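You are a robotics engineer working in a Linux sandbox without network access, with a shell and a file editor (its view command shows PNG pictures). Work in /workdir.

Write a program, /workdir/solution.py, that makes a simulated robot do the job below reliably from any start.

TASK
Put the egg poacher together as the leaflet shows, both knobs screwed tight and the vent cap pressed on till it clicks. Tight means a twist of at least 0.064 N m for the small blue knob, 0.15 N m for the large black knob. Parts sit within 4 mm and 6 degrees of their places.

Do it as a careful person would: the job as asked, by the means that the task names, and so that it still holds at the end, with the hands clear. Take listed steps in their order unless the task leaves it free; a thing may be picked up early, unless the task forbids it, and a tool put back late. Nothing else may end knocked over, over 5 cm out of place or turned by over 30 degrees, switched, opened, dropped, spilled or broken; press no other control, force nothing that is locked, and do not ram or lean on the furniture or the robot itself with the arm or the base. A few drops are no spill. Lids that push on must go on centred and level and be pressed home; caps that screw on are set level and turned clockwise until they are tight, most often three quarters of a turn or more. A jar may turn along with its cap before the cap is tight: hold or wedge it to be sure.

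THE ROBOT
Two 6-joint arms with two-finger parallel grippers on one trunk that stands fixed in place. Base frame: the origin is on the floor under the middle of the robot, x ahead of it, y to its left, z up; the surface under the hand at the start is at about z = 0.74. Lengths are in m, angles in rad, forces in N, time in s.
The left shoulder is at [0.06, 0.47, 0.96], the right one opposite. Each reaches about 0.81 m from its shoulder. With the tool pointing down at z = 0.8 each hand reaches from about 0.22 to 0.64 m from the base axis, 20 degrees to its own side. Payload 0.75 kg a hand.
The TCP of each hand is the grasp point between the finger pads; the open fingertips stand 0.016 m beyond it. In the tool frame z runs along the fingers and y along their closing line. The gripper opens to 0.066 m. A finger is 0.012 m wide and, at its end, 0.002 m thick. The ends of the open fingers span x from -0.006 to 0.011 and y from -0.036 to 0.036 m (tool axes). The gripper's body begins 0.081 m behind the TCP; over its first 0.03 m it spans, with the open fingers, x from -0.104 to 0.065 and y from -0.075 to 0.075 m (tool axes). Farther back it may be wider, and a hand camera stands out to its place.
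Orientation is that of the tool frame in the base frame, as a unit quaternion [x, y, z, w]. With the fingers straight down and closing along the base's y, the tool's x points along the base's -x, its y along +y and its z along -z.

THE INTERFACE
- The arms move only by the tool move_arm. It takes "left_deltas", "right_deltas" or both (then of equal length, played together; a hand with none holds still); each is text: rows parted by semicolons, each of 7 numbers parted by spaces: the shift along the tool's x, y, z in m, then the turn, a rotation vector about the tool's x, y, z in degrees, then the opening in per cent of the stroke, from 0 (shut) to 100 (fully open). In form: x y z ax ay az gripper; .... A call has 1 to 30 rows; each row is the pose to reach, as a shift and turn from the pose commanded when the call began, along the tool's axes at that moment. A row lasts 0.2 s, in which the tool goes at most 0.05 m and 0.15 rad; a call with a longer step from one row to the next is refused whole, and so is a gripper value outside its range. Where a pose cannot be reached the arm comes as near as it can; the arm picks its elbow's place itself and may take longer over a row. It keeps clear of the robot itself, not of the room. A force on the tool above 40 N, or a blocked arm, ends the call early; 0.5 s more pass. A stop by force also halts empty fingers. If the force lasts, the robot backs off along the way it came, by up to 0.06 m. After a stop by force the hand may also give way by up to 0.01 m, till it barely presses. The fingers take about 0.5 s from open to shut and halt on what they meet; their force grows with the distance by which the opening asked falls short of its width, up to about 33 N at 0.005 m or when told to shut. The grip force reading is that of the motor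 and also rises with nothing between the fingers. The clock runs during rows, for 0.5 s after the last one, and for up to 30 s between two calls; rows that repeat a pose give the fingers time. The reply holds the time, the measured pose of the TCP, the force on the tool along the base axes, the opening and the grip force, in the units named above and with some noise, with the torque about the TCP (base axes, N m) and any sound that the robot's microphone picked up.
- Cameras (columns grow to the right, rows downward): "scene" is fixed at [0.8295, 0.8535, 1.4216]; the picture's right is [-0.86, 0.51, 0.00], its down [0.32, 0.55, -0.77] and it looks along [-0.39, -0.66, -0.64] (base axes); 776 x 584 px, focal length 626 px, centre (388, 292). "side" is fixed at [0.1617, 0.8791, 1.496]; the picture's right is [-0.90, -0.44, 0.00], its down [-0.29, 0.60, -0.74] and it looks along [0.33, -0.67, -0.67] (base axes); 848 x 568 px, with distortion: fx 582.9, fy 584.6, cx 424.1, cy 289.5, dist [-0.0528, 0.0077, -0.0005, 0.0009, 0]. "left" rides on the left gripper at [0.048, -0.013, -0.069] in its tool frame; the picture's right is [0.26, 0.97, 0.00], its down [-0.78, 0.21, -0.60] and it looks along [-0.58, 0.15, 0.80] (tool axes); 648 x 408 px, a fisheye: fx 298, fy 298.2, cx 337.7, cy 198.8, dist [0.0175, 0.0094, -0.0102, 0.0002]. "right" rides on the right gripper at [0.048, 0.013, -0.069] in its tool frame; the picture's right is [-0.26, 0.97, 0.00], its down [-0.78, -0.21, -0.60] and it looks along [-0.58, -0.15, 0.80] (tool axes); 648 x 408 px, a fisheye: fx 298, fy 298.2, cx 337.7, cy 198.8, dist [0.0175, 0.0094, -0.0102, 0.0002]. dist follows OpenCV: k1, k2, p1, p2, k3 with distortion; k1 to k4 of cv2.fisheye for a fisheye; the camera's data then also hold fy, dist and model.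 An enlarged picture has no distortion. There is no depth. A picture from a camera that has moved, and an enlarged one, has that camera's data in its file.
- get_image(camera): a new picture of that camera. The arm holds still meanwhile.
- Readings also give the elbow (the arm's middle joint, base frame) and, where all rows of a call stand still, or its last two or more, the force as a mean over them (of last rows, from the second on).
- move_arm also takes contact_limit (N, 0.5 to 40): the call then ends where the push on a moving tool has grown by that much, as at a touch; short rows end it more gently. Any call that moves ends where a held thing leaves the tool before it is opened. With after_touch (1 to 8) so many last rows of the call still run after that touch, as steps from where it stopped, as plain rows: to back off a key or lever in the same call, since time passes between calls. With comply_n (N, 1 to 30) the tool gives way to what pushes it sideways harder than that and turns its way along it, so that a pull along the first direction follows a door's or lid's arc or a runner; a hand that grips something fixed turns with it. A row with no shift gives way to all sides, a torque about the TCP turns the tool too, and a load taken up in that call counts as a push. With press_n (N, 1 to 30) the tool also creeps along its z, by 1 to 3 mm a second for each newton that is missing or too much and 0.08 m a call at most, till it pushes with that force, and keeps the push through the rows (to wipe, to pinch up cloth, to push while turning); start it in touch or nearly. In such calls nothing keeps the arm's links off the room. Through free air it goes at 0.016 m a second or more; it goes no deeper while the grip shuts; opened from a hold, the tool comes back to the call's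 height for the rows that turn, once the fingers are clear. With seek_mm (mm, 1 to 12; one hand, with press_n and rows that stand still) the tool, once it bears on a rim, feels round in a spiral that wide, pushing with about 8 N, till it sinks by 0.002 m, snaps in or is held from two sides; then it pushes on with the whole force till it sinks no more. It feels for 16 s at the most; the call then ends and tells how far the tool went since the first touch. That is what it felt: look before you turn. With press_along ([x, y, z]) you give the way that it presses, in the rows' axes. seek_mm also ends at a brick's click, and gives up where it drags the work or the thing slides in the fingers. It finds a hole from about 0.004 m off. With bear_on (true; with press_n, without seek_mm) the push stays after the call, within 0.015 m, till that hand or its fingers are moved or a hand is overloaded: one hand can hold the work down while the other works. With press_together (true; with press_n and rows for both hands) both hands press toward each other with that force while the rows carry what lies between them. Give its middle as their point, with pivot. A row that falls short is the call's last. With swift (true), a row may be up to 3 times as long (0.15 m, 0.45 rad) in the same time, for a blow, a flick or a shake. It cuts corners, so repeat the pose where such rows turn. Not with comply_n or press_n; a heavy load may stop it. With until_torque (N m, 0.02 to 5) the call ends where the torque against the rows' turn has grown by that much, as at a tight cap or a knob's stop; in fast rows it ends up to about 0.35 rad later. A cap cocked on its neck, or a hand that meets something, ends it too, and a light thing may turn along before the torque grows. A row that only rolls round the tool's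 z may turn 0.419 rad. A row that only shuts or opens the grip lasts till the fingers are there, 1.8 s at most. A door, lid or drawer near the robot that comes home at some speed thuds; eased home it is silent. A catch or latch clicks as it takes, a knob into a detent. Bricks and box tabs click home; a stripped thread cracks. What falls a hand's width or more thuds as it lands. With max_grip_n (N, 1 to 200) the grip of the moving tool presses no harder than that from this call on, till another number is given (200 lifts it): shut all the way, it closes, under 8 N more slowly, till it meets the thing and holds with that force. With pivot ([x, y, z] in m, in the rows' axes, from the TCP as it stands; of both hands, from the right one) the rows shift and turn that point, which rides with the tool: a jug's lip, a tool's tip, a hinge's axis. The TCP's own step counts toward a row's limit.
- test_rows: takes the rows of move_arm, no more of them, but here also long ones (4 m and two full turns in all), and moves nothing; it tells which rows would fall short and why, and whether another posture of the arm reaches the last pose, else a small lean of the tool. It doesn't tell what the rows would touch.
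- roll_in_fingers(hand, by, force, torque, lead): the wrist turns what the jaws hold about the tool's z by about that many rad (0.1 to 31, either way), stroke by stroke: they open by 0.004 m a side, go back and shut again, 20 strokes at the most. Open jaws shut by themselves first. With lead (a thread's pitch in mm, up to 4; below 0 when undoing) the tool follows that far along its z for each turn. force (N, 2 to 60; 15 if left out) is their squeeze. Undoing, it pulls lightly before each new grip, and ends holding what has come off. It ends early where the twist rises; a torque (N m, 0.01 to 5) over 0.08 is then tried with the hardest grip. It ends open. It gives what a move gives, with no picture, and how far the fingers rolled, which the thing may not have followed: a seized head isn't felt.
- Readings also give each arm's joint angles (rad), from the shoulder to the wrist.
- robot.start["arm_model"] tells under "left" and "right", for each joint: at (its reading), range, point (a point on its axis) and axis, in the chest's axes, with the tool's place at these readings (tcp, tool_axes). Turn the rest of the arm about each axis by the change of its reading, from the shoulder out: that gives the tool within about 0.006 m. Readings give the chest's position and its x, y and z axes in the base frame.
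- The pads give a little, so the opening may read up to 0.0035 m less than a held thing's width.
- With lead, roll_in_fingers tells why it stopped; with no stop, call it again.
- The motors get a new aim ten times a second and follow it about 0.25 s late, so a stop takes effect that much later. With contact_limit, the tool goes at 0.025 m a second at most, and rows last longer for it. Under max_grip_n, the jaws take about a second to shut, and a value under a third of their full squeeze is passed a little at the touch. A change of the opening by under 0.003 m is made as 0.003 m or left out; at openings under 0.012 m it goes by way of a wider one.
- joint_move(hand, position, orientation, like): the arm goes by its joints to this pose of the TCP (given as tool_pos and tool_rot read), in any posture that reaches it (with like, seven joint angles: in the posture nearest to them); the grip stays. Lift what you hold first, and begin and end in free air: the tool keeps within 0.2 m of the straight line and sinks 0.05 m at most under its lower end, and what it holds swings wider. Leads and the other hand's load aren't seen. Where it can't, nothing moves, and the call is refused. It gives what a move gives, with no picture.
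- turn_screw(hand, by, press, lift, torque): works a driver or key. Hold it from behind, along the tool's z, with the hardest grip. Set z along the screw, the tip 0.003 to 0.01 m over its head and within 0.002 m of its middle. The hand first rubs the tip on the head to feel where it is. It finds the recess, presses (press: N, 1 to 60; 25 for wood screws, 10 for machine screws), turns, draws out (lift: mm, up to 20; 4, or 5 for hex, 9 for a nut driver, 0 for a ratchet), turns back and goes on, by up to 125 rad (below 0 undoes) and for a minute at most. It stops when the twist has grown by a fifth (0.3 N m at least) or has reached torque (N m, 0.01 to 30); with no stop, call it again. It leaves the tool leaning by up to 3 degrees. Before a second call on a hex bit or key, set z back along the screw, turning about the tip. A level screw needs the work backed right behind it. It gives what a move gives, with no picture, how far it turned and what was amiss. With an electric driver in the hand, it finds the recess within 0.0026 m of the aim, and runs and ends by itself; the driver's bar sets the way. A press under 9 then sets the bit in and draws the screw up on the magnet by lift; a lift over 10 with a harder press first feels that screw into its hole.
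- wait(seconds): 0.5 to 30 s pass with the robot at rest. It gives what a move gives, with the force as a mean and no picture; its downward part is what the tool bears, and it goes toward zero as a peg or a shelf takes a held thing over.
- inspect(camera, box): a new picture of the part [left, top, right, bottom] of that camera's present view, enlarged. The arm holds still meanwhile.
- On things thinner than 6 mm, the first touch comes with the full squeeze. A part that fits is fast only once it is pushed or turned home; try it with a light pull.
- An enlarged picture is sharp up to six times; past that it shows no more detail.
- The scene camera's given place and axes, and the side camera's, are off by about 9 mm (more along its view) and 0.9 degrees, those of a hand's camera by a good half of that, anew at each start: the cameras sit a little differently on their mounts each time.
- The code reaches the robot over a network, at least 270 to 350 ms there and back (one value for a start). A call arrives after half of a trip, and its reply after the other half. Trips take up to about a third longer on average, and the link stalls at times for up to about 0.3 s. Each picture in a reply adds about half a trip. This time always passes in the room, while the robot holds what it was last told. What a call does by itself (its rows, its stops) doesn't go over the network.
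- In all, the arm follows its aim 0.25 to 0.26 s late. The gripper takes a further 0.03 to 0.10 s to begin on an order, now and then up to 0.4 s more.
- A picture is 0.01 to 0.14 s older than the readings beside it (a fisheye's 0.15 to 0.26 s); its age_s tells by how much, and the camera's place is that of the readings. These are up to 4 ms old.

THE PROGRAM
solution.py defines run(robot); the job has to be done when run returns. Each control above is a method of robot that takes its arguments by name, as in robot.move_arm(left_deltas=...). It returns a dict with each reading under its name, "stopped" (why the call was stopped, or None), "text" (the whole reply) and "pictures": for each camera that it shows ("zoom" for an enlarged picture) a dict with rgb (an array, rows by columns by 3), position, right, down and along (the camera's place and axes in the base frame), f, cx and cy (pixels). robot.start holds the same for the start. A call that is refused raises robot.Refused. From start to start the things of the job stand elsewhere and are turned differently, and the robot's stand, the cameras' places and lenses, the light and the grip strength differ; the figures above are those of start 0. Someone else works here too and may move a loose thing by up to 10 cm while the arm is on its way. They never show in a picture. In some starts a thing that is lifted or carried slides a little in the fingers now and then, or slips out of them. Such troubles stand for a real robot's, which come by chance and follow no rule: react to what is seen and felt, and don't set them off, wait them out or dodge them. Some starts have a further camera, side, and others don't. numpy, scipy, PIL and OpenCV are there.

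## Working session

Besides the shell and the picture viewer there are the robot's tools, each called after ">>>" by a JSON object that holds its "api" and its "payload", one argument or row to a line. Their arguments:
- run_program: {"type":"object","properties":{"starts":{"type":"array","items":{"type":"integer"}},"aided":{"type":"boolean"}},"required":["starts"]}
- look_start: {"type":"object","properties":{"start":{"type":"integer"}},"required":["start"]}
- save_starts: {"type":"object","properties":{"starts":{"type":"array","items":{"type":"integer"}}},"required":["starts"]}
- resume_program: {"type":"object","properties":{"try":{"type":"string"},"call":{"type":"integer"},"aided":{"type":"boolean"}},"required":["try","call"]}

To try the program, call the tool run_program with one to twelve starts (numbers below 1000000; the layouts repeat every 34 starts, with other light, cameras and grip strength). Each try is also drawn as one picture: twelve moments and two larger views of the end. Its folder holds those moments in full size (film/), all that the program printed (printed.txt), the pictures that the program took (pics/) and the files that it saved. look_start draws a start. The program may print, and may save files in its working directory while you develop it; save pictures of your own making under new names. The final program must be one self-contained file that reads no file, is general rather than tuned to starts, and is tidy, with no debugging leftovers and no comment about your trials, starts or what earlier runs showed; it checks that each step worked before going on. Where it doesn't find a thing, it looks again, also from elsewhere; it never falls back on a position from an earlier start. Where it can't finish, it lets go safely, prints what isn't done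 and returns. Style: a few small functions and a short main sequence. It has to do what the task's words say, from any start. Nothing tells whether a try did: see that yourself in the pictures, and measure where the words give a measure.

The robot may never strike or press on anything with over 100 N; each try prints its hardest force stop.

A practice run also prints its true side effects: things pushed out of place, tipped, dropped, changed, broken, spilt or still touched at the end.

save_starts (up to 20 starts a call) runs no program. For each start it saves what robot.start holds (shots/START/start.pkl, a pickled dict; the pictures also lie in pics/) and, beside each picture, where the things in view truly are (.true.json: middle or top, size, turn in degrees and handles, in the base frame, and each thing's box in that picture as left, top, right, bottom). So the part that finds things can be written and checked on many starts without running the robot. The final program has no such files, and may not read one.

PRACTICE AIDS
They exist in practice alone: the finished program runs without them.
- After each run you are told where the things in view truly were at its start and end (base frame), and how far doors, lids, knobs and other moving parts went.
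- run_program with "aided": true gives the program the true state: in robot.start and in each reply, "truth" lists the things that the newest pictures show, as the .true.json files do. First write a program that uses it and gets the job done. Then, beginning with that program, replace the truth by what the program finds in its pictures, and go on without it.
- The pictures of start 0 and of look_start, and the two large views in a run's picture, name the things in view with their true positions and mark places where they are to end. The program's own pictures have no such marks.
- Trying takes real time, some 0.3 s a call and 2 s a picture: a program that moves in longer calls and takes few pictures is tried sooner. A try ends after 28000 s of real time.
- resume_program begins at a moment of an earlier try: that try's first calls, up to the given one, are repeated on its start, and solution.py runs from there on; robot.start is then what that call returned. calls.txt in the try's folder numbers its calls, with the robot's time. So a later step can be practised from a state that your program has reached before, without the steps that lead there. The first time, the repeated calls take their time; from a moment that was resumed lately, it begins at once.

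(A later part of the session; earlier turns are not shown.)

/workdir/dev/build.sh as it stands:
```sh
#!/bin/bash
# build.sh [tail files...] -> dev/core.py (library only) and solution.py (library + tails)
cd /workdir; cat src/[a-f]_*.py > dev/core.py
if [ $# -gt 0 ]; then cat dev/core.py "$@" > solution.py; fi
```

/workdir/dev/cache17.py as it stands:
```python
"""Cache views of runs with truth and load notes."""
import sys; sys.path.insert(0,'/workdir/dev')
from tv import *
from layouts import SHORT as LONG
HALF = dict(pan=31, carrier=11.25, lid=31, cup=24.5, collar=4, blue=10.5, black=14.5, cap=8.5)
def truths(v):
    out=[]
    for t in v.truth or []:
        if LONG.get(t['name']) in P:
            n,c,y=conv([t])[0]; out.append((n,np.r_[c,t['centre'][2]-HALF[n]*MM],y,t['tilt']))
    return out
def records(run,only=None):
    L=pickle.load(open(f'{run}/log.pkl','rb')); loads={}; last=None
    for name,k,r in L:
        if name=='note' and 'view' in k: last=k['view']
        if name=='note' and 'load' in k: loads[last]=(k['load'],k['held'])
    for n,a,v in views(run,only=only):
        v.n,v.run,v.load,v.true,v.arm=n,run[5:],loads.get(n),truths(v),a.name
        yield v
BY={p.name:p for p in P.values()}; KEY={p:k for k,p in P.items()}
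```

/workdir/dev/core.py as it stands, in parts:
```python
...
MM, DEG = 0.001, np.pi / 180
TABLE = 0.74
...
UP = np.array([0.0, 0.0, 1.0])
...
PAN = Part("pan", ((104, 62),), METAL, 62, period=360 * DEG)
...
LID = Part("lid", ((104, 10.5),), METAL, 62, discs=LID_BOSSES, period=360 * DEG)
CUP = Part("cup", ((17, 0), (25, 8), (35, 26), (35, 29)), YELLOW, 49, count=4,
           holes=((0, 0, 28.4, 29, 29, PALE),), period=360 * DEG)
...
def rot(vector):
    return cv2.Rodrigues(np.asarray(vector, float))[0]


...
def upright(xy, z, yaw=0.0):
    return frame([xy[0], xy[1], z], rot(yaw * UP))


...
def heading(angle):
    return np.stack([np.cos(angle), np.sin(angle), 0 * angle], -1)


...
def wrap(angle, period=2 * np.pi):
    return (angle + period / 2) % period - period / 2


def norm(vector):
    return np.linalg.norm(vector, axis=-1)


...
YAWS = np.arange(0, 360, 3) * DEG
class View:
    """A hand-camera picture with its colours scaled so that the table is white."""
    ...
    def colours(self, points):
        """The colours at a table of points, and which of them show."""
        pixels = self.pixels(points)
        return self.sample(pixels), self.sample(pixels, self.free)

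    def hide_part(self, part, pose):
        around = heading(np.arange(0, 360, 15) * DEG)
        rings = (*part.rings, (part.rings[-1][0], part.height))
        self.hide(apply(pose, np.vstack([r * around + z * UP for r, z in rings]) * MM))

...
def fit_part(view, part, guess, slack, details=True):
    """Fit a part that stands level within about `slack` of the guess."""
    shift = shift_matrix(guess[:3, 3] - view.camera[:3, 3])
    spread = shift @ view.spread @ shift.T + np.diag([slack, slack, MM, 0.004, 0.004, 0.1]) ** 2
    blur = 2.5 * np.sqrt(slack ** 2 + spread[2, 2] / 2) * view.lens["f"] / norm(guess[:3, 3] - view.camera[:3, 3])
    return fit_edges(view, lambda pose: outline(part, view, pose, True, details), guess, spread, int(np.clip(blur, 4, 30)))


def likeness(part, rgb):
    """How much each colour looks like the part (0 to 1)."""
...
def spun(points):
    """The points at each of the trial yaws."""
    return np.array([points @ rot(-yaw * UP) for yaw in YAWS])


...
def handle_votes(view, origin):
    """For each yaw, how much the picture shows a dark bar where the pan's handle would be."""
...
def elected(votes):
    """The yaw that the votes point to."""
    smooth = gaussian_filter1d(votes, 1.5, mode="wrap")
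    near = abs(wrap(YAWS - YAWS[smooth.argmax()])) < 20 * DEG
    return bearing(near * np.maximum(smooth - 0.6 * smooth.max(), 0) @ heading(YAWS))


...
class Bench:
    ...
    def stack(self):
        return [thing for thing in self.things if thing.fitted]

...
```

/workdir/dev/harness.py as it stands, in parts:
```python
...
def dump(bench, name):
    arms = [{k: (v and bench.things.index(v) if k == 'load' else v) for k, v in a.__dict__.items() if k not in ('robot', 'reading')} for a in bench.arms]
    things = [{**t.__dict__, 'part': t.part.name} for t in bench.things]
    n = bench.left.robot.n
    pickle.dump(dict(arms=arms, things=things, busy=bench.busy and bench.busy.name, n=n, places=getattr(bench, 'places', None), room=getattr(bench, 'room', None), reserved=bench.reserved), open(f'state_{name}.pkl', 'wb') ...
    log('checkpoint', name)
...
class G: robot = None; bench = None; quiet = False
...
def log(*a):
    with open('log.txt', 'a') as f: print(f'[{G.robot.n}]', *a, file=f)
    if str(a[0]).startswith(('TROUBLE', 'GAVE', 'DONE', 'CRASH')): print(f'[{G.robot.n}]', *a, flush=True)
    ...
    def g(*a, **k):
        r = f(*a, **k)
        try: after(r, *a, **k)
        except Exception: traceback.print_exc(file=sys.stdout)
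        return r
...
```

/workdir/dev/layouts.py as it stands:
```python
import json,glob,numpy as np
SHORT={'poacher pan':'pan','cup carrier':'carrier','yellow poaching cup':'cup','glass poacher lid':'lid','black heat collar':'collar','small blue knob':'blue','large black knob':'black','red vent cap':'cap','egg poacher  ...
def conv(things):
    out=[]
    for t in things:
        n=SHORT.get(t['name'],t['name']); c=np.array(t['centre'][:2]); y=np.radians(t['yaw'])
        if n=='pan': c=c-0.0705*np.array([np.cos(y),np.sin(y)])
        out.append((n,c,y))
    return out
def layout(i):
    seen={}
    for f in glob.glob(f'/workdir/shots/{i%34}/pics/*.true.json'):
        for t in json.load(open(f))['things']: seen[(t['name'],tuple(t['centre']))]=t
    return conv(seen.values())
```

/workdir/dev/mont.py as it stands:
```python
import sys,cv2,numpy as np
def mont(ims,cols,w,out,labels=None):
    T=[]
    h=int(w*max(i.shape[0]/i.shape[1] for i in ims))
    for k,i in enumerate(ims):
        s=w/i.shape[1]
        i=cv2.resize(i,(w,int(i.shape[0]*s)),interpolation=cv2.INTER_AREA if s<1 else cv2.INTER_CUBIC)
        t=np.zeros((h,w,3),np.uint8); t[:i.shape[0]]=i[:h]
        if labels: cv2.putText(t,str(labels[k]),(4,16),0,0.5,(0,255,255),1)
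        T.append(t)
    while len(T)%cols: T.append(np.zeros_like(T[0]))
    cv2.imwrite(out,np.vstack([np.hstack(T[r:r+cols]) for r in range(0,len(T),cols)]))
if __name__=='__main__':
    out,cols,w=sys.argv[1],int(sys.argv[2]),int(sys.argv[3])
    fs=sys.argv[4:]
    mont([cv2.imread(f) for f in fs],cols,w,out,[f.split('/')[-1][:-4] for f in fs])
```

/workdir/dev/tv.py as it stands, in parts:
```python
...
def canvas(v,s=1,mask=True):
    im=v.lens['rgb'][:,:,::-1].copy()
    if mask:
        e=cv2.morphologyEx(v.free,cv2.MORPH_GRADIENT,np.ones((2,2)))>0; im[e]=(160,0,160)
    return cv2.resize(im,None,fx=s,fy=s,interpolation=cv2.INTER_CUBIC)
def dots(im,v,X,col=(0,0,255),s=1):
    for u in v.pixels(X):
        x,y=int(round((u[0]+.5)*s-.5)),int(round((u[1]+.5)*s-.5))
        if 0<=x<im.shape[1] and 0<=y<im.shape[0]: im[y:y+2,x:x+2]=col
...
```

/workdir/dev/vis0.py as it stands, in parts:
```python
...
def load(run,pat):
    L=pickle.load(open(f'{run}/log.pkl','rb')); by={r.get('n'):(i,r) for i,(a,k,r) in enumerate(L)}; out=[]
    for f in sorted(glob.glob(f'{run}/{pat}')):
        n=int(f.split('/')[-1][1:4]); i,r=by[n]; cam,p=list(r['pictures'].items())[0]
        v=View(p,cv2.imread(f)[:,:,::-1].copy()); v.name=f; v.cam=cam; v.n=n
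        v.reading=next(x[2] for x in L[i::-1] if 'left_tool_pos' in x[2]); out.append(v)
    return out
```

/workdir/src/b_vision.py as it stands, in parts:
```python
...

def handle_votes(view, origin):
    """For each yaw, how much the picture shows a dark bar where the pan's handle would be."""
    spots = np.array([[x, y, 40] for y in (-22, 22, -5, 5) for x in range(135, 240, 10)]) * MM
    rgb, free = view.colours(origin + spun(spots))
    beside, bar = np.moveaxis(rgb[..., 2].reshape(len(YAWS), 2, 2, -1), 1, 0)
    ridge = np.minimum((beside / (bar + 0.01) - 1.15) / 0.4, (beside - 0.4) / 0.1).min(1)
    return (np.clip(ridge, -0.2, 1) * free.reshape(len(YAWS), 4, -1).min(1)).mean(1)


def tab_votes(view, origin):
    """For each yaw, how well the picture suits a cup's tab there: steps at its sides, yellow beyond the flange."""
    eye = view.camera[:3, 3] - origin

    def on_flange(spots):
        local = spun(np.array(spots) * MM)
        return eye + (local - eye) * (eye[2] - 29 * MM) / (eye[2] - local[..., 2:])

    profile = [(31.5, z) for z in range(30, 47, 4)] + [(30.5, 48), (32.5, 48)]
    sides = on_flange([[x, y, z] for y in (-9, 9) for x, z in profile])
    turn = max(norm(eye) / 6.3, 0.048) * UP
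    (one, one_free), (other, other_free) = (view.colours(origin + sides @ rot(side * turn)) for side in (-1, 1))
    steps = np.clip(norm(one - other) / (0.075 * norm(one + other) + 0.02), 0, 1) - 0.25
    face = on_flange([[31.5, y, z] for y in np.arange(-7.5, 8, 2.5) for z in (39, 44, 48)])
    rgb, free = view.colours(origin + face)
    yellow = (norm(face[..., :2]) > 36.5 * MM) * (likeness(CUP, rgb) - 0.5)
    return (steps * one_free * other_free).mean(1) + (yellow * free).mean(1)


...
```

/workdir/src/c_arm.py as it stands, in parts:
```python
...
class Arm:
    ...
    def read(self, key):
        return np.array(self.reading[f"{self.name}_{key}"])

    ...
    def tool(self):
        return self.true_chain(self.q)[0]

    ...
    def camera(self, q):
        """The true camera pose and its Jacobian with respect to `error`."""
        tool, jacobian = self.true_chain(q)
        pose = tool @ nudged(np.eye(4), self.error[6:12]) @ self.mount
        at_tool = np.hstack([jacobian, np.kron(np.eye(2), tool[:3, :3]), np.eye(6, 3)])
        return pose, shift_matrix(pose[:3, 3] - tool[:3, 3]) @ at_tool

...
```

```bash
cd /workdir; python3 dev/mont.py /tmp/m.png 3 520 runs/019_start23/i0110.png runs/019_start23/i0200.png runs/019_start1/i0127.png runs/019_start32/i0038.png runs/019_start32/i0041.png runs/019_start32/i0043.png; cat dev/tv.py
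```

```text
"""Offline helpers."""
import sys,pickle,glob,time; sys.path.insert(0,'/workdir/dev')
from core import *; from layouts import layout,conv; from mont import mont
np.set_printoptions(precision=1,suppress=True,linewidth=200)
P=dict(pan=PAN,carrier=CARRIER,lid=LID,cup=CUP,collar=COLLAR,blue=BLUE_KNOB,black=BLACK_KNOB,cap=CAP)
class Fake:
    def __init__(s,i): s.start=pickle.load(open(f'/workdir/shots/{i}/start.pkl','rb'))
def canvas(v,s=1,mask=True):
    im=v.lens['rgb'][:,:,::-1].copy()
    if mask:
        e=cv2.morphologyEx(v.free,cv2.MORPH_GRADIENT,np.ones((2,2)))>0; im[e]=(160,0,160)
    return cv2.resize(im,None,fx=s,fy=s,interpolation=cv2.INTER_CUBIC)
def dots(im,v,X,col=(0,0,255),s=1):
    for u in v.pixels(X):
        x,y=int(round((u[0]+.5)*s-.5)),int(round((u[1]+.5)*s-.5))
        if 0<=x<im.shape[1] and 0<=y<im.shape[0]: im[y:y+2,x:x+2]=col
def show(im,v,part,pose,col=(0,0,255),s=1,txt=None):
    dots(im,v,apply(pose,outline(part,v,pose)[0]),col,s)
    if txt: u=(v.pixels(pose[:3,3])*s).astype(int); cv2.putText(im,txt,(int(u[0]),int(u[1])),0,.45,col,1)
def replay(run,start):
    """yield (arm, picture) for the hand pictures of an old-format run"""
    L=pickle.load(open(f'{run}/log.pkl','rb')); r=Fake(start); A={h:Arm(r,h) for h in('left','right')}; last=None
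    for h,a in A.items(): a.calibrate_mount(r.start['pictures'][h])
    for name,k,rep in L[1:]:
        if 'left_tool_pos' in rep: last=rep
        if name=='get_image' and k['camera'] in A:
            f=glob.glob(f"{run}/i{rep['n']:03d}.png")
            if f:
                a=A[k['camera']]; a.take_in(last); p=dict(rep['pictures'][k['camera']]); p['rgb']=cv2.imread(f[0])[:,:,::-1].copy(); yield a,p,rep['n']
def views(run,state=None,only=None):
    """yield (n, arm, view) of a harness run; calibration as at that time, or from state_<state>.pkl"""
    L=pickle.load(open(f'{run}/log.pkl','rb')); s=int(run.rstrip('/').split('start')[-1].split('_')[0])
    r=Fake(s%34); 
    if 'arm_model' in L[0][2]:
        for h in('left','right'): L[0][2]['pictures'][h]['rgb']=r.start['pictures'][h]['rgb']
        r.start=L[0][2]
    A={h:Arm(r,h) for h in('left','right')}; S=state and pickle.load(open(state if '/' in state else f'{run}/state_{state}.pkl','rb'))
    for i,(name,k,rep) in enumerate(L):
        if name=='note' and 'view' in k and (only is None or k['view'] in only):
            a=A[k['arm']]; p=dict(L[i-1][2]['pictures'][a.name]); p['rgb']=cv2.imread(f"{run}/i{k['view']:04d}.png")[:,:,::-1].copy()
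            a.error,a.error_spread,a.mount,a.white=k['error'],k['spread'],k['mount'],k['white']
            if S:
                d=[x for x in S['arms'] if x['name']==a.name][0]; a.error,a.error_spread=d['error'],d['error_spread']
            a.q=k['q']; a.reading={a.name+'_opening':k['opening']}
            v=a.view_of(p); v.truth=L[i-1][2].get('truth'); v.tool=a.tool
            yield k['view'],a,v
```

View /tmp/m.png

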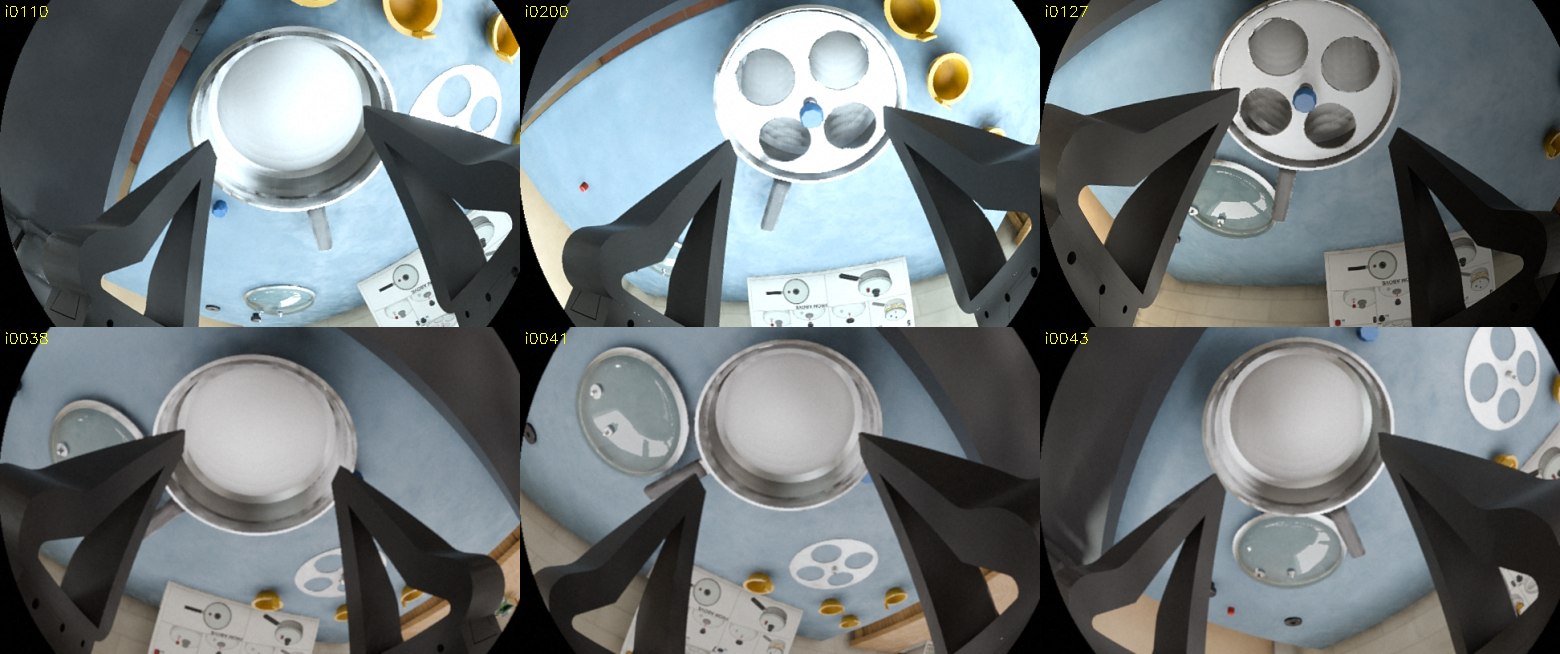

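```bash
cd /workdir; export OMP_NUM_THREADS=1; bash dev/build.sh; ls runs | awk -F_ '{print $1}' | uniq -c | tr '\n' ' '; cat > /tmp/panset.py <<'E'
import sys; sys.path.insert(0,'/workdir/dev')
from cache17 import *
out=[]
for run in sorted(glob.glob('/workdir/runs/019_*')+glob.glob('/workdir/runs/017_*')):
    try:
        for v in records(run):
            t=[x for x in v.true if x[0]=='pan']
            if not t: continue
            c,y=t[0][1],t[0][2]
            d=norm(c-v.camera[:3,3])
            if d>0.5: continue
            lid=[x for x in v.true if x[0]=='lid' and norm(x[1][:2]-c[:2])<0.02]
            part=LID if lid else PAN
            z=lid[0][1][2] if lid else TABLE
            if v.load: 
                try: v.hide_part(BY[v.load[0]], v.tool@v.load[1])
                except Exception as e: pass
            f=fit_part(v,part,upright(c[:2],z,lid[0][2] if lid else y),6*MM)
            if f.match<0.3 or f.shown<0.3: continue
            out.append(dict(run=run[14:],n=v.n,rgb=v.lens['rgb'],lens={k:x for k,x in v.lens.items() if k!='rgb'},white=None,free=np.packbits(v.free),camera=v.camera,origin=np.r_[f.xy,f.pose[2,3]-z+TABLE],yaw=y,d=d,lid=bool(lid),scale=(cv2.GaussianBlur(v.lens['rgb'].astype(np.float32),(0,0),0.8).sum((0,1))/v.rgb.sum((0,1)))))
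            out[-1]['rgb']=None
    except Exception as e: print(run,e)
pickle.dump(out,open('/tmp/panset.pkl','wb')); print(len(out))
E
time python3 /tmp/panset.py
```

```text
      1 003       1 004       1 005       4 006       2 007       2 008      12 009       2 010       1 011       1 012       1 013       1 014       1 015       1 016      12 017      12 018      10 019 547
real	0m57.595s
user	0m54.964s
sys	0m2.272s
```

```bash
cd /workdir; export OMP_NUM_THREADS=1; cat > /tmp/pl.py <<'E'
import sys; sys.path.insert(0,'/workdir/dev')
from tv import *
D=pickle.load(open('/tmp/panset.pkl','rb'))
def mk(d):
    rgb=cv2.imread(f"/workdir/runs/{d['run']}/i{d['n']:04d}.png")[:,:,::-1].copy()
    v=View({**d['lens'],'rgb':rgb},d['scale'].astype(np.float32)); v.camera=d['camera']; v.free=np.unpackbits(d['free'])[:408*648].reshape(408,648); return v
E
cat > /tmp/h1.py <<'E'
exec(open('/tmp/pl.py').read())
ims=[];lab=[]
rng=np.random.default_rng(1)
for d in rng.permutation(D):
    v=mk(d); X=np.stack(np.broadcast_arrays(*np.ix_(np.arange(85,275,1.),np.arange(-45,45,1.)),40),-1)*MM
    W=d['origin']+X@rot(d['yaw']*UP).T
    rgb,free=v.colours(W)
    if free[30:160,30:60].mean()<0.8 or d['d']>0.33: continue
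    ims.append((np.clip(rgb*150,0,255).astype(np.uint8)*(0.4+0.6*free[...,None])).astype(np.uint8)[:,:,::-1]); lab.append(f"{d['run'][9:]}:{d['n']}")
    if len(ims)==32: break
mont(ims,16,100,'/tmp/m.png',lab)
E
python3 /tmp/h1.py
```

```text
(no output)
```

View /tmp/m.png

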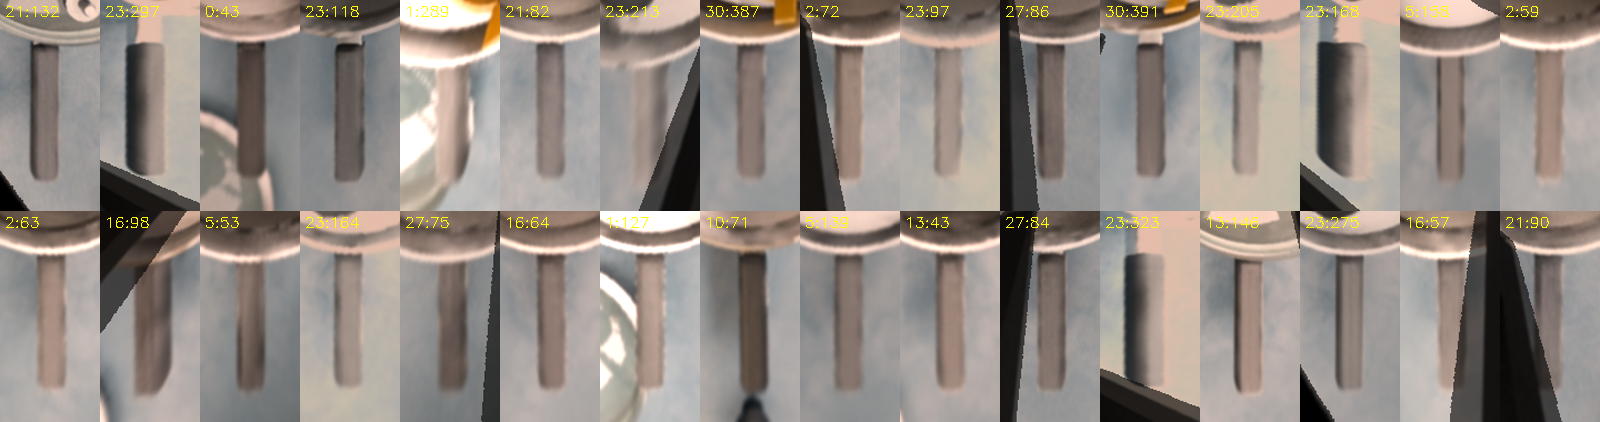

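```bash
cd /workdir; export OMP_NUM_THREADS=1; cat > /tmp/h2.py <<'E'
exec(open('/tmp/pl.py').read())
def votes(view, origin, w, sc, inner, outer, mode):
    axis = spun(np.array([[x, 0, 40] for x in range(130, 240, 8)]) * MM) + origin
    across = np.cross(heading(YAWS)[:, None], view.camera[:3, 3] - axis)
    across /= norm(across)[..., None]
    samples = [view.colours(axis + offset * MM * across) for offset in (-inner, inner, -outer, outer)]
    rgb, free = (np.array(column) for column in zip(*samples))
    level = np.log(rgb + 0.05) @ w
    steps = np.clip((level[2:] - level[:2]) / sc, -0.5, 1)
    ok=free.min(0)
    if mode==0: return (steps.min(0)*ok).mean(1)
    if mode==1: return ((steps.min(0)+steps.mean(0))/2*ok).mean(1)
    if mode==2: return ((np.clip((level[2:] - level[:2].mean(0)) / sc, -0.5, 1)).min(0)*ok).mean(1)
C=[('old',None)]+[(f'{w} {sc} {i} {o} m{m}',(np.array(w),sc,i,o,m)) for w,sc in (((-1,0,1),.1),((-.6,0,1),.15),((-.8,0,1),.12),((-1,.5,.5),.08)) for i,o in ((6,19),(7,17)) for m in (0,2)]
R={k:[] for k,_ in C}; vis=[]
for d in D:
    v=mk(d); W=d['origin']+np.array([[x,y,40] for x in range(130,240,8) for y in (-18,0,18)])*MM@rot(d['yaw']*UP).T
    vis.append(v.colours(W[None])[1].mean())
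    for k,a in C:
        x=handle_votes(v,d['origin']) if a is None else votes(v,d['origin'],*a)
        s=gaussian_filter1d(x,1.0,mode='wrap'); near=abs(wrap(YAWS-d['yaw']))<8*DEG
        R[k].append((s[near].max(),s[~near].max(),np.degrees(wrap(elected(x)-d['yaw'])) if x.max()>0 else 99))
vis=np.array(vis); dist=np.array([d['d'] for d in D]); g=(vis>.7)&(dist<.36)
print(g.sum())
for k,_ in C:
    r=np.array(R[k]); ok=abs(r[g,2])<8
    print(f'{k:32s} right {ok.mean():.3f} true p5 {np.percentile(r[g,0],5):.2f} med {np.median(r[g,0]):.2f} | false p50 {np.median(r[:,1]):.2f} p95 {np.percentile(r[:,1],95):.2f} max {r[:,1].max():.2f} | err {r[g,2][ok].mean():.2f} sd {r[g,2][ok].std():.2f}')
pickle.dump((R,vis),open('/tmp/h2.pkl','wb'))
E
time python3 /tmp/h2.py
```

```text
166
old                              right 0.633 true p5 -0.04 med 0.11 | false p50 0.00 p95 0.06 max 0.29 | err -1.14 sd 1.85
(-1, 0, 1) 0.1 6 19 m0           right 0.873 true p5 0.04 med 0.37 | false p50 0.03 p95 0.29 max 0.44 | err -0.12 sd 1.41
(-1, 0, 1) 0.1 6 19 m2           right 0.723 true p5 0.01 med 0.24 | false p50 0.05 p95 0.27 max 0.47 | err -0.09 sd 1.68
(-1, 0, 1) 0.1 7 17 m0           right 0.867 true p5 -0.00 med 0.32 | false p50 0.02 p95 0.24 max 0.41 | err -0.13 sd 1.31
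(-1, 0, 1) 0.1 7 17 m2           right 0.343 true p5 -0.02 med 0.13 | false p50 0.01 p95 0.18 max 0.38 | err -0.09 sd 2.70
(-0.6, 0, 1) 0.15 6 19 m0        right 0.880 true p5 0.12 med 0.37 | false p50 0.04 p95 0.32 max 0.58 | err -0.80 sd 1.41
(-0.6, 0, 1) 0.15 6 19 m2        right 0.753 true p5 0.06 med 0.27 | false p50 0.03 p95 0.28 max 0.73 | err -0.76 sd 1.99
(-0.6, 0, 1) 0.15 7 17 m0        right 0.892 true p5 0.08 med 0.29 | false p50 0.02 p95 0.26 max 0.48 | err -0.85 sd 1.67
(-0.6, 0, 1) 0.15 7 17 m2        right 0.373 true p5 0.02 med 0.13 | false p50 0.00 p95 0.19 max 0.59 | err -0.84 sd 2.71
(-0.8, 0, 1) 0.12 6 19 m0        right 0.886 true p5 0.09 med 0.39 | false p50 0.03 p95 0.33 max 0.54 | err -0.59 sd 1.31
(-0.8, 0, 1) 0.12 6 19 m2        right 0.681 true p5 0.06 med 0.26 | false p50 0.03 p95 0.27 max 0.56 | err -0.51 sd 1.59
(-0.8, 0, 1) 0.12 7 17 m0        right 0.898 true p5 0.09 med 0.31 | false p50 0.02 p95 0.26 max 0.42 | err -0.60 sd 1.38
(-0.8, 0, 1) 0.12 7 17 m2        right 0.289 true p5 0.03 med 0.13 | false p50 0.01 p95 0.17 max 0.50 | err -0.58 sd 2.61
(-1, 0.5, 0.5) 0.08 6 19 m0      right 0.892 true p5 0.06 med 0.37 | false p50 0.03 p95 0.28 max 0.44 | err -0.10 sd 1.35
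(-1, 0.5, 0.5) 0.08 6 19 m2      right 0.723 true p5 0.03 med 0.24 | false p50 0.05 p95 0.28 max 0.45 | err -0.08 sd 1.66
(-1, 0.5, 0.5) 0.08 7 17 m0      right 0.873 true p5 0.02 med 0.32 | false p50 0.02 p95 0.23 max 0.42 | err -0.11 sd 1.29
(-1, 0.5, 0.5) 0.08 7 17 m2      right 0.337 true p5 -0.01 med 0.13 | false p50 0.02 p95 0.19 max 0.37 | err -0.07 sd 2.63
real	0m26.205s
user	0m25.902s
sys	0m0.287s
```

```bash
cd /workdir; export OMP_NUM_THREADS=1; cat > /tmp/h2.py <<'E'
exec(open('/tmp/pl.py').read())
def votes(view, origin, w, sc, inner, outer, mode):
    axis = spun(np.array([[x, 0, 40] for x in range(130, 240, 8)]) * MM) + origin
    across = np.cross(heading(YAWS)[:, None], view.camera[:3, 3] - axis)
    across /= norm(across)[..., None]
    samples = [view.colours(axis + offset * MM * across) for offset in (-inner, inner, -outer, outer)]
    rgb, free = (np.array(column) for column in zip(*samples))
    level = np.log(rgb + 0.05) @ w
    steps = np.clip((level[2:] - level[:2]) / sc, -0.5, 1)
    ok=free.min(0)
    grey = likeness(CUP, rgb[:2]).max(0) < 0.2
    if mode==0: return (np.where(grey,steps.min(0),-0.5)*ok).mean(1)
    if mode==1: return (np.where(grey,steps.min(0)-0.25,-0.5)*ok).mean(1)
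    if mode==2: 
        s=np.where(grey,steps,-0.5); return ((s-0.25)*ok).mean(2).min(0)
C=[(f'{w} {sc} {i} {o} m{m}',(np.array(w),sc,i,o,m)) for w,sc in (((-1,0,1),.1),((-.8,0,1),.12),((-.8,0,1),.08),((-.9,.3,.7),.08)) for i,o in ((3,21),(5,19)) for m in (1,2)]
R={k:[] for k,_ in C}; vis=[]
for d in D:
    v=mk(d); W=d['origin']+np.array([[x,y,40] for x in range(130,240,8) for y in (-18,0,18)])*MM@rot(d['yaw']*UP).T
    vis.append(v.colours(W[None])[1].mean())
    for k,a in C:
        x=votes(v,d['origin'],*a)
        s=gaussian_filter1d(x,.5,mode='wrap'); near=abs(wrap(YAWS-d['yaw']))<8*DEG
        R[k].append((s[near].max(),s[~near].max(),np.degrees(wrap(elected(np.maximum(x,0))-d['yaw'])) if x.max()>0 else 99))
vis=np.array(vis); dist=np.array([d['d'] for d in D]); g=(vis>.7)&(dist<.36)
print(g.sum())
for k,_ in C:
    r=np.array(R[k]); ok=abs(r[g,2])<8
    print(f'{k:32s} right {ok.mean():.3f} true p5 {np.percentile(r[g,0],5):.2f} med {np.median(r[g,0]):.2f} | false p50 {np.median(r[:,1]):.2f} p95 {np.percentile(r[:,1],95):.2f} max {r[:,1].max():.2f} | err {r[g,2][ok].mean():.2f} sd {r[g,2][ok].std():.2f}')
pickle.dump((R,vis),open('/tmp/h2.pkl','wb'))
k=C[4][0]; r=np.array(R[k]); bad=np.where(g&(abs(r[:,2])>8))[0]; print([(D[i]['run'],D[i]['n'],r[i].round(2).tolist()) for i in bad])
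ims=[]
for i in list(bad[:6])+list(np.argsort(-r[:,1])[:6]):
    d=D[i]; v=mk(d); im=canvas(v)
    for y,c in ((d['yaw'],(0,255,0)),(YAWS[votes(v,d['origin'],*C[4][1]).argmax()],(0,0,255))): dots(im,v,d['origin']+np.array([[x,0,40] for x in range(130,240,8)])*MM@rot(y*UP).T,c)
    ims.append(im)
mont(ims,4,400,'/tmp/m.png')
E
time python3 /tmp/h2.py
```

```text
166
(-1, 0, 1) 0.1 3 21 m1           right 0.958 true p5 0.04 med 0.58 | false p50 0.00 p95 0.21 max 0.43 | err -0.22 sd 1.25
(-1, 0, 1) 0.1 3 21 m2           right 0.964 true p5 0.09 med 0.60 | false p50 0.00 p95 0.29 max 0.46 | err -0.25 sd 1.27
(-1, 0, 1) 0.1 5 19 m1           right 0.958 true p5 -0.00 med 0.55 | false p50 0.00 p95 0.12 max 0.27 | err -0.15 sd 0.97
(-1, 0, 1) 0.1 5 19 m2           right 0.952 true p5 0.02 med 0.56 | false p50 0.00 p95 0.23 max 0.35 | err -0.17 sd 0.95
(-0.8, 0, 1) 0.12 3 21 m1        right 0.976 true p5 0.12 med 0.61 | false p50 0.00 p95 0.20 max 0.60 | err -0.53 sd 1.08
(-0.8, 0, 1) 0.12 3 21 m2        right 0.976 true p5 0.14 med 0.61 | false p50 0.00 p95 0.25 max 0.63 | err -0.56 sd 1.07
(-0.8, 0, 1) 0.12 5 19 m1        right 0.970 true p5 0.11 med 0.55 | false p50 0.00 p95 0.11 max 0.51 | err -0.37 sd 0.97
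(-0.8, 0, 1) 0.12 5 19 m2        right 0.976 true p5 0.13 med 0.55 | false p50 0.00 p95 0.16 max 0.59 | err -0.44 sd 1.04
(-0.8, 0, 1) 0.08 3 21 m1        right 0.976 true p5 0.16 med 0.62 | false p50 0.00 p95 0.27 max 0.63 | err -0.54 sd 1.03
(-0.8, 0, 1) 0.08 3 21 m2        right 0.970 true p5 0.17 med 0.63 | false p50 0.00 p95 0.31 max 0.64 | err -0.55 sd 1.01
(-0.8, 0, 1) 0.08 5 19 m1        right 0.982 true p5 0.16 med 0.56 | false p50 0.00 p95 0.16 max 0.59 | err -0.42 sd 1.13
(-0.8, 0, 1) 0.08 5 19 m2        right 0.982 true p5 0.17 med 0.57 | false p50 0.00 p95 0.24 max 0.62 | err -0.46 sd 1.11
(-0.9, 0.3, 0.7) 0.08 3 21 m1    right 0.976 true p5 0.17 med 0.62 | false p50 0.00 p95 0.23 max 0.64 | err -0.39 sd 0.99
(-0.9, 0.3, 0.7) 0.08 3 21 m2    right 0.976 true p5 0.17 med 0.62 | false p50 0.00 p95 0.30 max 0.65 | err -0.41 sd 0.97
(-0.9, 0.3, 0.7) 0.08 5 19 m1    right 0.976 true p5 0.18 med 0.56 | false p50 0.00 p95 0.14 max 0.51 | err -0.29 sd 0.90
(-0.9, 0.3, 0.7) 0.08 5 19 m2    right 0.970 true p5 0.18 med 0.57 | false p50 0.00 p95 0.24 max 0.58 | err -0.32 sd 0.89
[('017_start1', 291, [-0.3, 0.0, 144.0]), ('017_start5', 269, [-0.17, 0.0, 99.0]), ('019_start23', 215, [0.01, 0.05, 8.6]), ('019_start5', 101, [0.1, 0.15, 21.91])]
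real	0m28.761s
user	0m28.602s
sys	0m0.136s
```

View /tmp/m.png

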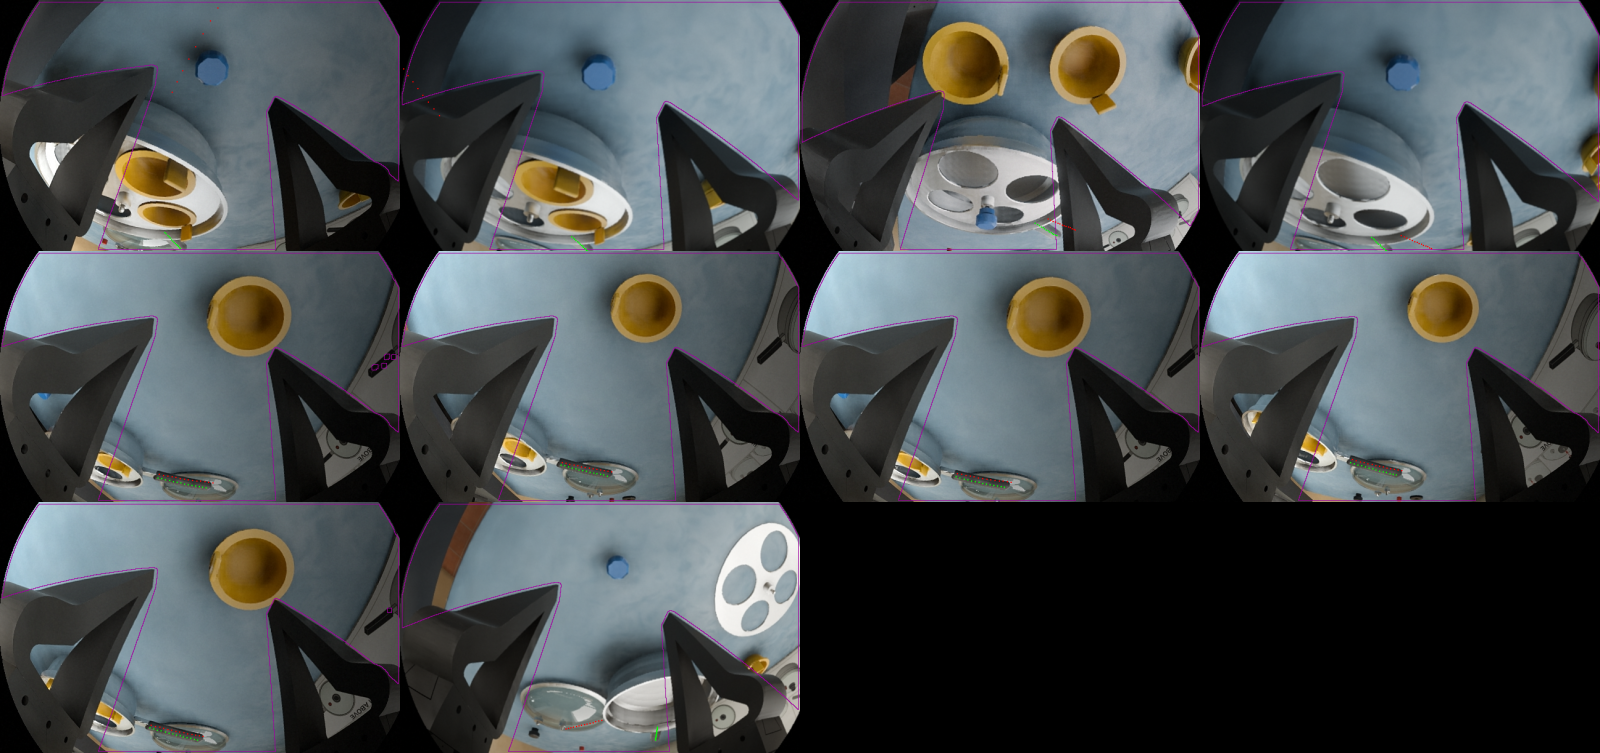

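```bash
cd /workdir; python3 - <<'E'
import re
p='/workdir/src/b_vision.py'; s=open(p).read()
a=s.index('def handle_votes'); b=s.index('def tab_votes')
s=s[:a]+'''def handle_votes(view, origin):
    """For each yaw, how much the picture shows a grey bar, less blue than its sides, where the pan's handle would be."""
    axis = origin + spun(np.array([[x, 0, 40] for x in range(130, 240, 8)]) * MM)
    across = np.cross(heading(YAWS)[:, None], view.camera[:3, 3] - axis)
    across /= norm(across)[..., None]
    rgb, free = map(np.array, zip(*(view.colours(axis + offset * MM * across) for offset in (-5, 5, -19, 19))))
    blueness = np.log(rgb + 0.05) @ [-0.9, 0.3, 0.7]
    ridge = np.clip((blueness[2:] - blueness[:2]).min(0) / 0.08, -0.5, 1) - 0.25
    return (np.where(likeness(CUP, rgb[:2]).max(0) < 0.2, ridge, -0.5) * free.min(0)).mean(1)


'''+s[b:]
open(p,'w').write(s)
E
for s in 5 16; do echo "== $s"; cat runs/019_start$s/printed.txt | grep -v '^\[' | head -12 | cut -c1-150; grep -B2 -A1 -E "TROUBLE|GAVE" runs/019_start$s/log.txt | cut -c1-150 | head -40; done; grep -E "turned|TIGHT|SQUARED" runs/019_start16/log.txt | cut -c1-170
```

```text
== 5
Trying again, as the blue knob is not as it was.
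Trying again, as the blue knob is not as it was.
Trying again, as the blue knob is not as it was.
[129] checkpoint blue3
[131]  sight l blue knob slack 4 False m 0.16 s 1.00 err [-5.2  0.2 -4.9] 
[131] TROUBLE at 
[134]  sight l pan slack 6 True m 0.45 s 0.86 err [-1.2 -0.9 -1.3] yaw -1 votes 0.34
[136]  sight l blue knob slack 4 False m 0.10 s 1.00 err [-0.7 -3.4 -4.9] 
[136] TROUBLE at 
[139]  sight l pan slack 6 True m 0.44 s 0.80 err [-1.  -1.9 -1.3] yaw -1 votes 0.60
[141]  sight l blue knob slack 4 False m 0.16 s 1.00 err [-0.5 -4.3 -4.9] 
[141] GAVE UP the blue knob could not be handled
[141] TROUBLE at main>assemble>persist
[144]  sight l cup slack 30 True m 0.73 s 1.00 err [-3.2 -1.2 -0.3] yaw -0 votes 2.14
== 16
Trying again, as no grip reaches the cup.
[289] INSTALLED cup TRUE off seat [0.3 1.1 0.2] tilt 0 yaw 0 t 592
[289] checkpoint cup6
[289] TROUBLE at 
[292]  sight l cup slack 130 True m 0.66 s 1.00 err [ 2.5 -2.7  0.6] yaw -1 votes 0.98
[125]   turned 323 {'until_torque': 0.1} free q6 163 lag 6 Tz 0.00 Fz 8 op 22.6 knob 131 base -124 pan -36 z 6.2 hand [ 3.7 -2.7 22.7]
[135]   turned 269 {'until_torque': 0.07} free q6 163 lag 2 Tz 0.00 Fz 16 op 21.3 knob -141 base -125 pan -37 z 5.2 hand [ 0.6  0.1 15.9]
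[141]   turned 271 {'until_torque': 0.07} free q6 163 lag 6 Tz 0.10 Fz 14 op 22.4 knob -52 base -125 pan -37 z 4.2 hand [ 2.  -0.6 19.9]
[147]   turned 271 {'until_torque': 0.07} free q6 163 lag 6 Tz -0.03 Fz 13 op 22.4 knob 38 base -125 pan -37 z 4.2 hand [ 2.2 -1.2 18.5]
[153]   turned 271 {'until_torque': 0.07} free q6 162 lag 13 Tz 0.04 Fz 16 op 22.4 knob 128 base -125 pan -37 z 3.2 hand [ 1.8 -0.9 21.8]
[159]   turned 271 {'until_torque': 0.07} free q6 163 lag 10 Tz 0.04 Fz 16 op 22.4 knob -142 base -125 pan -37 z 2.2 hand [ 1.8 -0.7 22. ]
[165]   turned 270 {'until_torque': 0.07} free q6 163 lag -0 Tz 0.01 Fz 14 op 22.4 knob -52 base -125 pan -37 z 1.2 hand [ 2.5 -0.6 21.8]
[171]   turned 270 {'until_torque': 0.07} STOP q6 105 lag 0 Tz -0.13 Fz 4 op 22.4 knob 98 base -125 pan -37 z 1.2 hand [ 2.7 -0.7 23.5]
[177]   turned 69 {'until_torque': 0.234} STOP q6 -75 lag 0 Tz -0.12 Fz 4 op 22.4 knob 98 base -125 pan -37 z 1.2 hand [ 2.7 -0.7 22.3]
[180] TIGHT q6 -75 lag 9 Tz -0.01 Fz -4 op 48.4 knob 98 base -125 pan -37 z 1.2 hand [ 2.   0.2 72.7]
[184] SQUARED believed 2.6 blue [0.  0.  1.2] tilt 0 ; carrier [-0.7 -1.4 -0.2] tilt 0 yaw 2 ; pan [308.7  40.4]
```

```bash
cd /workdir; for s in 10 13 21; do echo "== $s"; cat runs/019_start$s/printed.txt | grep -v '^\[' | head -14 | cut -c1-150; done; grep -vE "sight . (lid|pan) slack [236] True" runs/019_start13/log.txt | sed -n 12,75p | cut -c1-160
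```

```text
== 10
Trying again, as the black knob is not as it was.
Trying again, as the black knob is not as it was.
Trying again, as the black knob is not as it was.
Trying again, as the vent cap doesn't click.
Trying again, as the lid doesn't show.
Trying again, as the vent cap is not as it was.
== 13
Trying again, as a move was refused (row 1 steps farther than a row can; nothing moved).
Trying again, as the black knob is not as it was.
Trying again, as the black knob is not as it was.
Trying again, as the black knob is not as it was.
Trying again, as no grip reaches the vent cap.
Trying again, as no grip reaches the vent cap.
Trying again, as no grip reaches the vent cap.
== 21
Trying again, as the black knob is not as it was.
Trying again, as no grip reaches the black knob.
Trying again, as no grip reaches the black knob.
Trying again, as the vent cap is not as it was.
Trying again, as the vent cap doesn't click.
Trying again, as the vent cap doesn't click.
[29]    black knob err [-3.6  1.  -0.2]
[29]    vent cap err [-1.8  2.5 -0.3]
[32]  sight l pan slack 30 True m 0.85 s 0.72 err [ 5.7  0.2 -0.4] yaw -1 votes 1.41
[38]  sight l pan slack 60 True m 0.91 s 0.78 err [ 6.2  1.2 -0.4] yaw -3 votes 0.15
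[38] DRAGGED [323.1  30.4] err [ 6.2  1.2 -0.4] yaw -3
[38] checkpoint dragged
[45]  sight r lid slack 30 True m 0.56 s 0.67 err [-3.   1.5 -0.5] yaw 0 votes 2.85
[47]  sight r lid slack 5 True m 0.39 s 0.56 err [-2.9  1.5 -0.6] yaw -0 votes 3.31
[54]  load r lid open 13.5 m 0.34/0.33/0.33 s 0.40 change [ 0.5  0.8 -0.7 -0.4 -0.5 -0.5] err [-2.2  2.5 -0.5] yaw 0
[54] PICKED right lid lean 0
[57]  load r lid open 13.5 m 0.30/0.35/0.35 s 0.43 change [ 0.5 -2.2  1.4  1.2  0.1  0.7] err [-3.   3.  -2.3] yaw -0
[59]  load r lid open 13.5 m 0.23/0.24/0.35 s 0.43 change [ 0.3 -1.8  2.2  0.8 -0.3  0.4] err [-3.6  2.3 -2.8] yaw 0
[63] OFFERED lid believed [0.9 1.9 8.9] TRUE off seat [ 3.1  0.8 11. ] tilt 1 yaw 32
[65]   descended bel [-1.  -1.7  1.5] TRUE off seat [ 1.1 -1.2  3. ] tilt 1 yaw 32 F [ -6. -10.  -0.] op 13.5
[66]   bear 4 bel [-2.2 -2.1  0.4] TRUE off seat [ 0.1 -2.2  2. ] tilt 1 yaw 32 F [1. 3. 3.] op 13.5
[67]   stir 0.004 bel [-2.5 -5.8 -1.2] TRUE off seat [0.4 0.7 0. ] tilt 0 yaw 95 F [-0. -0.  5.] op 13.5
[68]   bear 4 bel [-2.5 -5.7 -1.2] TRUE off seat [0.4 0.7 0. ] tilt 0 yaw 95 F [4. 7. 8.] op 13.5
[69]   bear 0 bel [-3.8 -8.4 -1.1] TRUE off seat [ 0.1 -1.2  0. ] tilt 0 yaw 91 F [ 2.  4. -4.] op 13.5
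[70]   released bel [-3.6 -8.4 -0.7] TRUE off seat [1.1 2.8 0. ] tilt 0 yaw 91 F [ 3.  5. -1.] op 39.5
[73] INSTALLED lid TRUE off seat [1.1 2.8 0. ] tilt 0 yaw 91 t 144
[73] checkpoint lid2
[75]  sight r collar slack 30 True m 0.64 s 0.71 err [-2.9  2.1  0.1] 
[77]  sight r collar slack 5 True m 0.86 s 1.00 err [-2.9  2.1  0.3] 
[79]  sight r collar slack 2 True m 0.87 s 1.00 err [-3.1  1.9  0.4] 
[84]  load r collar open 48.6 m 0.93/0.93/0.93 s 0.79 change [-0.3 -0.1  0.1  0.3 -0.5 -0.4] err [-2.3  2.6  0.1]
[84] PICKED right collar lean 32
[86]  load r collar open 48.6 m 0.93/0.93/0.93 s 0.79 change [-0.  0.  0. -0. -0.  0.] err [-2.3  2.5  0.2]
[89]   descended err [-2.1  2.2  0.4]
[90]   bear 0 err [-1.8  1.9  0.2]
[91]   released err [-2.5  1.5  1.6]
[92] SET ASIDE collar [ 639.9 -390.8] err [-4.1  1.2  0. ]
[94]  sight r collar slack 30 True m 0.88 s 1.00 err [-3.3  1.7  1.8] 
[96]  sight r collar slack 5 True m 0.73 s 1.00 err [-2.6  1.8  1. ] 
[98]  sight r collar slack 2 True m 0.59 s 1.00 err [-2.8  1.8  1.2] 
[104]  load r collar open 48.6 m 0.56/0.56/0.58 s 0.79 change [-0.1 -0.1  0.3  0.   1.5 -0.1] err [-2.4  2.5  0.6]
[104] PICKED right collar lean 1
[106]  load r collar open 48.6 m 0.70/0.71/0.71 s 0.79 change [-0.1  0.   0.8 -0.1 -1.3  0. ] err [-2.8  1.8 -2. ] TILT 2
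[111]  load r collar open 48.6 m 0.82/0.82/0.82 s 0.79 change [ 0.   0.  -0.3  0.  -0.3  0. ] err [-2.4  1.6 -2. ]
[111] TROUBLE at 
[113]  load r collar open 48.6 m 0.61/0.61/0.61 s 0.79 change [ 0.1 -0.  -0.5  0.2  1.1  0. ] err [-2.8  2.3  1.2]
[116]   descended err [-2.4  1.8  0.2]
[117]   bear 0 err [-1.8  2.   0.2]
[118]   released err [-1.3  2.9  1.4]
[122]  sight r collar slack 130 True m 0.85 s 1.00 err [-2.8  2.   1.4] 
[124]  sight r collar slack 130 True m 0.68 s 1.00 err [-2.   2.2  0.5] 
[126]  sight r collar slack 130 True m 0.82 s 1.00 err [-3.3  2.5  0.2] 
[128]  sight r collar slack 30 True m 0.91 s 1.00 err [-2.9  1.8  1.5] 
[130]  sight r collar slack 5 True m 0.81 s 1.00 err [-2.5  2.   1.2] 
[132]  sight r collar slack 2 True m 0.68 s 1.00 err [-2.6  1.8  1. ] 
[140]  load r collar open 48.6 m 0.65/0.66/0.63 s 0.79 change [-0.2 -0.1  0.2  0.1  1.  -0. ] err [-2.5  2.3  1.2]
[140] PICKED right collar lean 1
[142]  load r collar open 48.6 m 0.66/0.66/0.69 s 0.79 change [-0.1  0.   0.5 -0.5 -0.5  0. ] err [-2.3  1.9 -2. ] TILT 2
[146]  load r collar open 48.6 m 0.73/0.73/0.71 s 0.79 change [ 0.1 -0.  -0.5  0.4  0.3 -0. ] err [-2.8  1.5 -1.3]
[150] OFFERED collar believed [-0.7  0.2 16.2] TRUE off seat [-1. -1. 16.] tilt 1
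[154]   descended bel [-0.7 -0.8  0.4] TRUE off seat [0. 0. 0.] tilt 0 F [ -6. -12.   5.] op 48.6
[155]   bear 0 bel [-1.5 -1.8  0.5] TRUE off seat [ 1. -1.  1.] tilt 0 F [ 2.  4. -1.] op 48.6
[156]   released bel [-1.7 -2.5  0.7] TRUE off seat [1. 0. 0.] tilt 0 F [ 1.  2. -1.] op 65.7
[159]  sight r collar slack 3 True m 0.79 s 1.00 err [-2.9  1.7 -1.9] 
[159] INSTALLED collar TRUE off seat [1. 0. 0.] tilt 0 t 293
[159] checkpoint collar3
[161]  sight r black knob slack 30 True m 0.47 s 1.00 err [-2.2  1.7  0. ] 
[163]  sight r black knob slack 5 True m 0.32 s 1.00 err [-2.7  1.6  0.7] 
[165]  sight r black knob slack 2 True m 0.37 s 1.00 err [-2.6  1.7  1.3] 
[171]  load r black knob open 34.6 m 0.41/0.42/0.33 s 0.75 change [-0.1 -0.   0.2 -0.1  0.9  0. ] err [-2.6  1.5  0.7]
```

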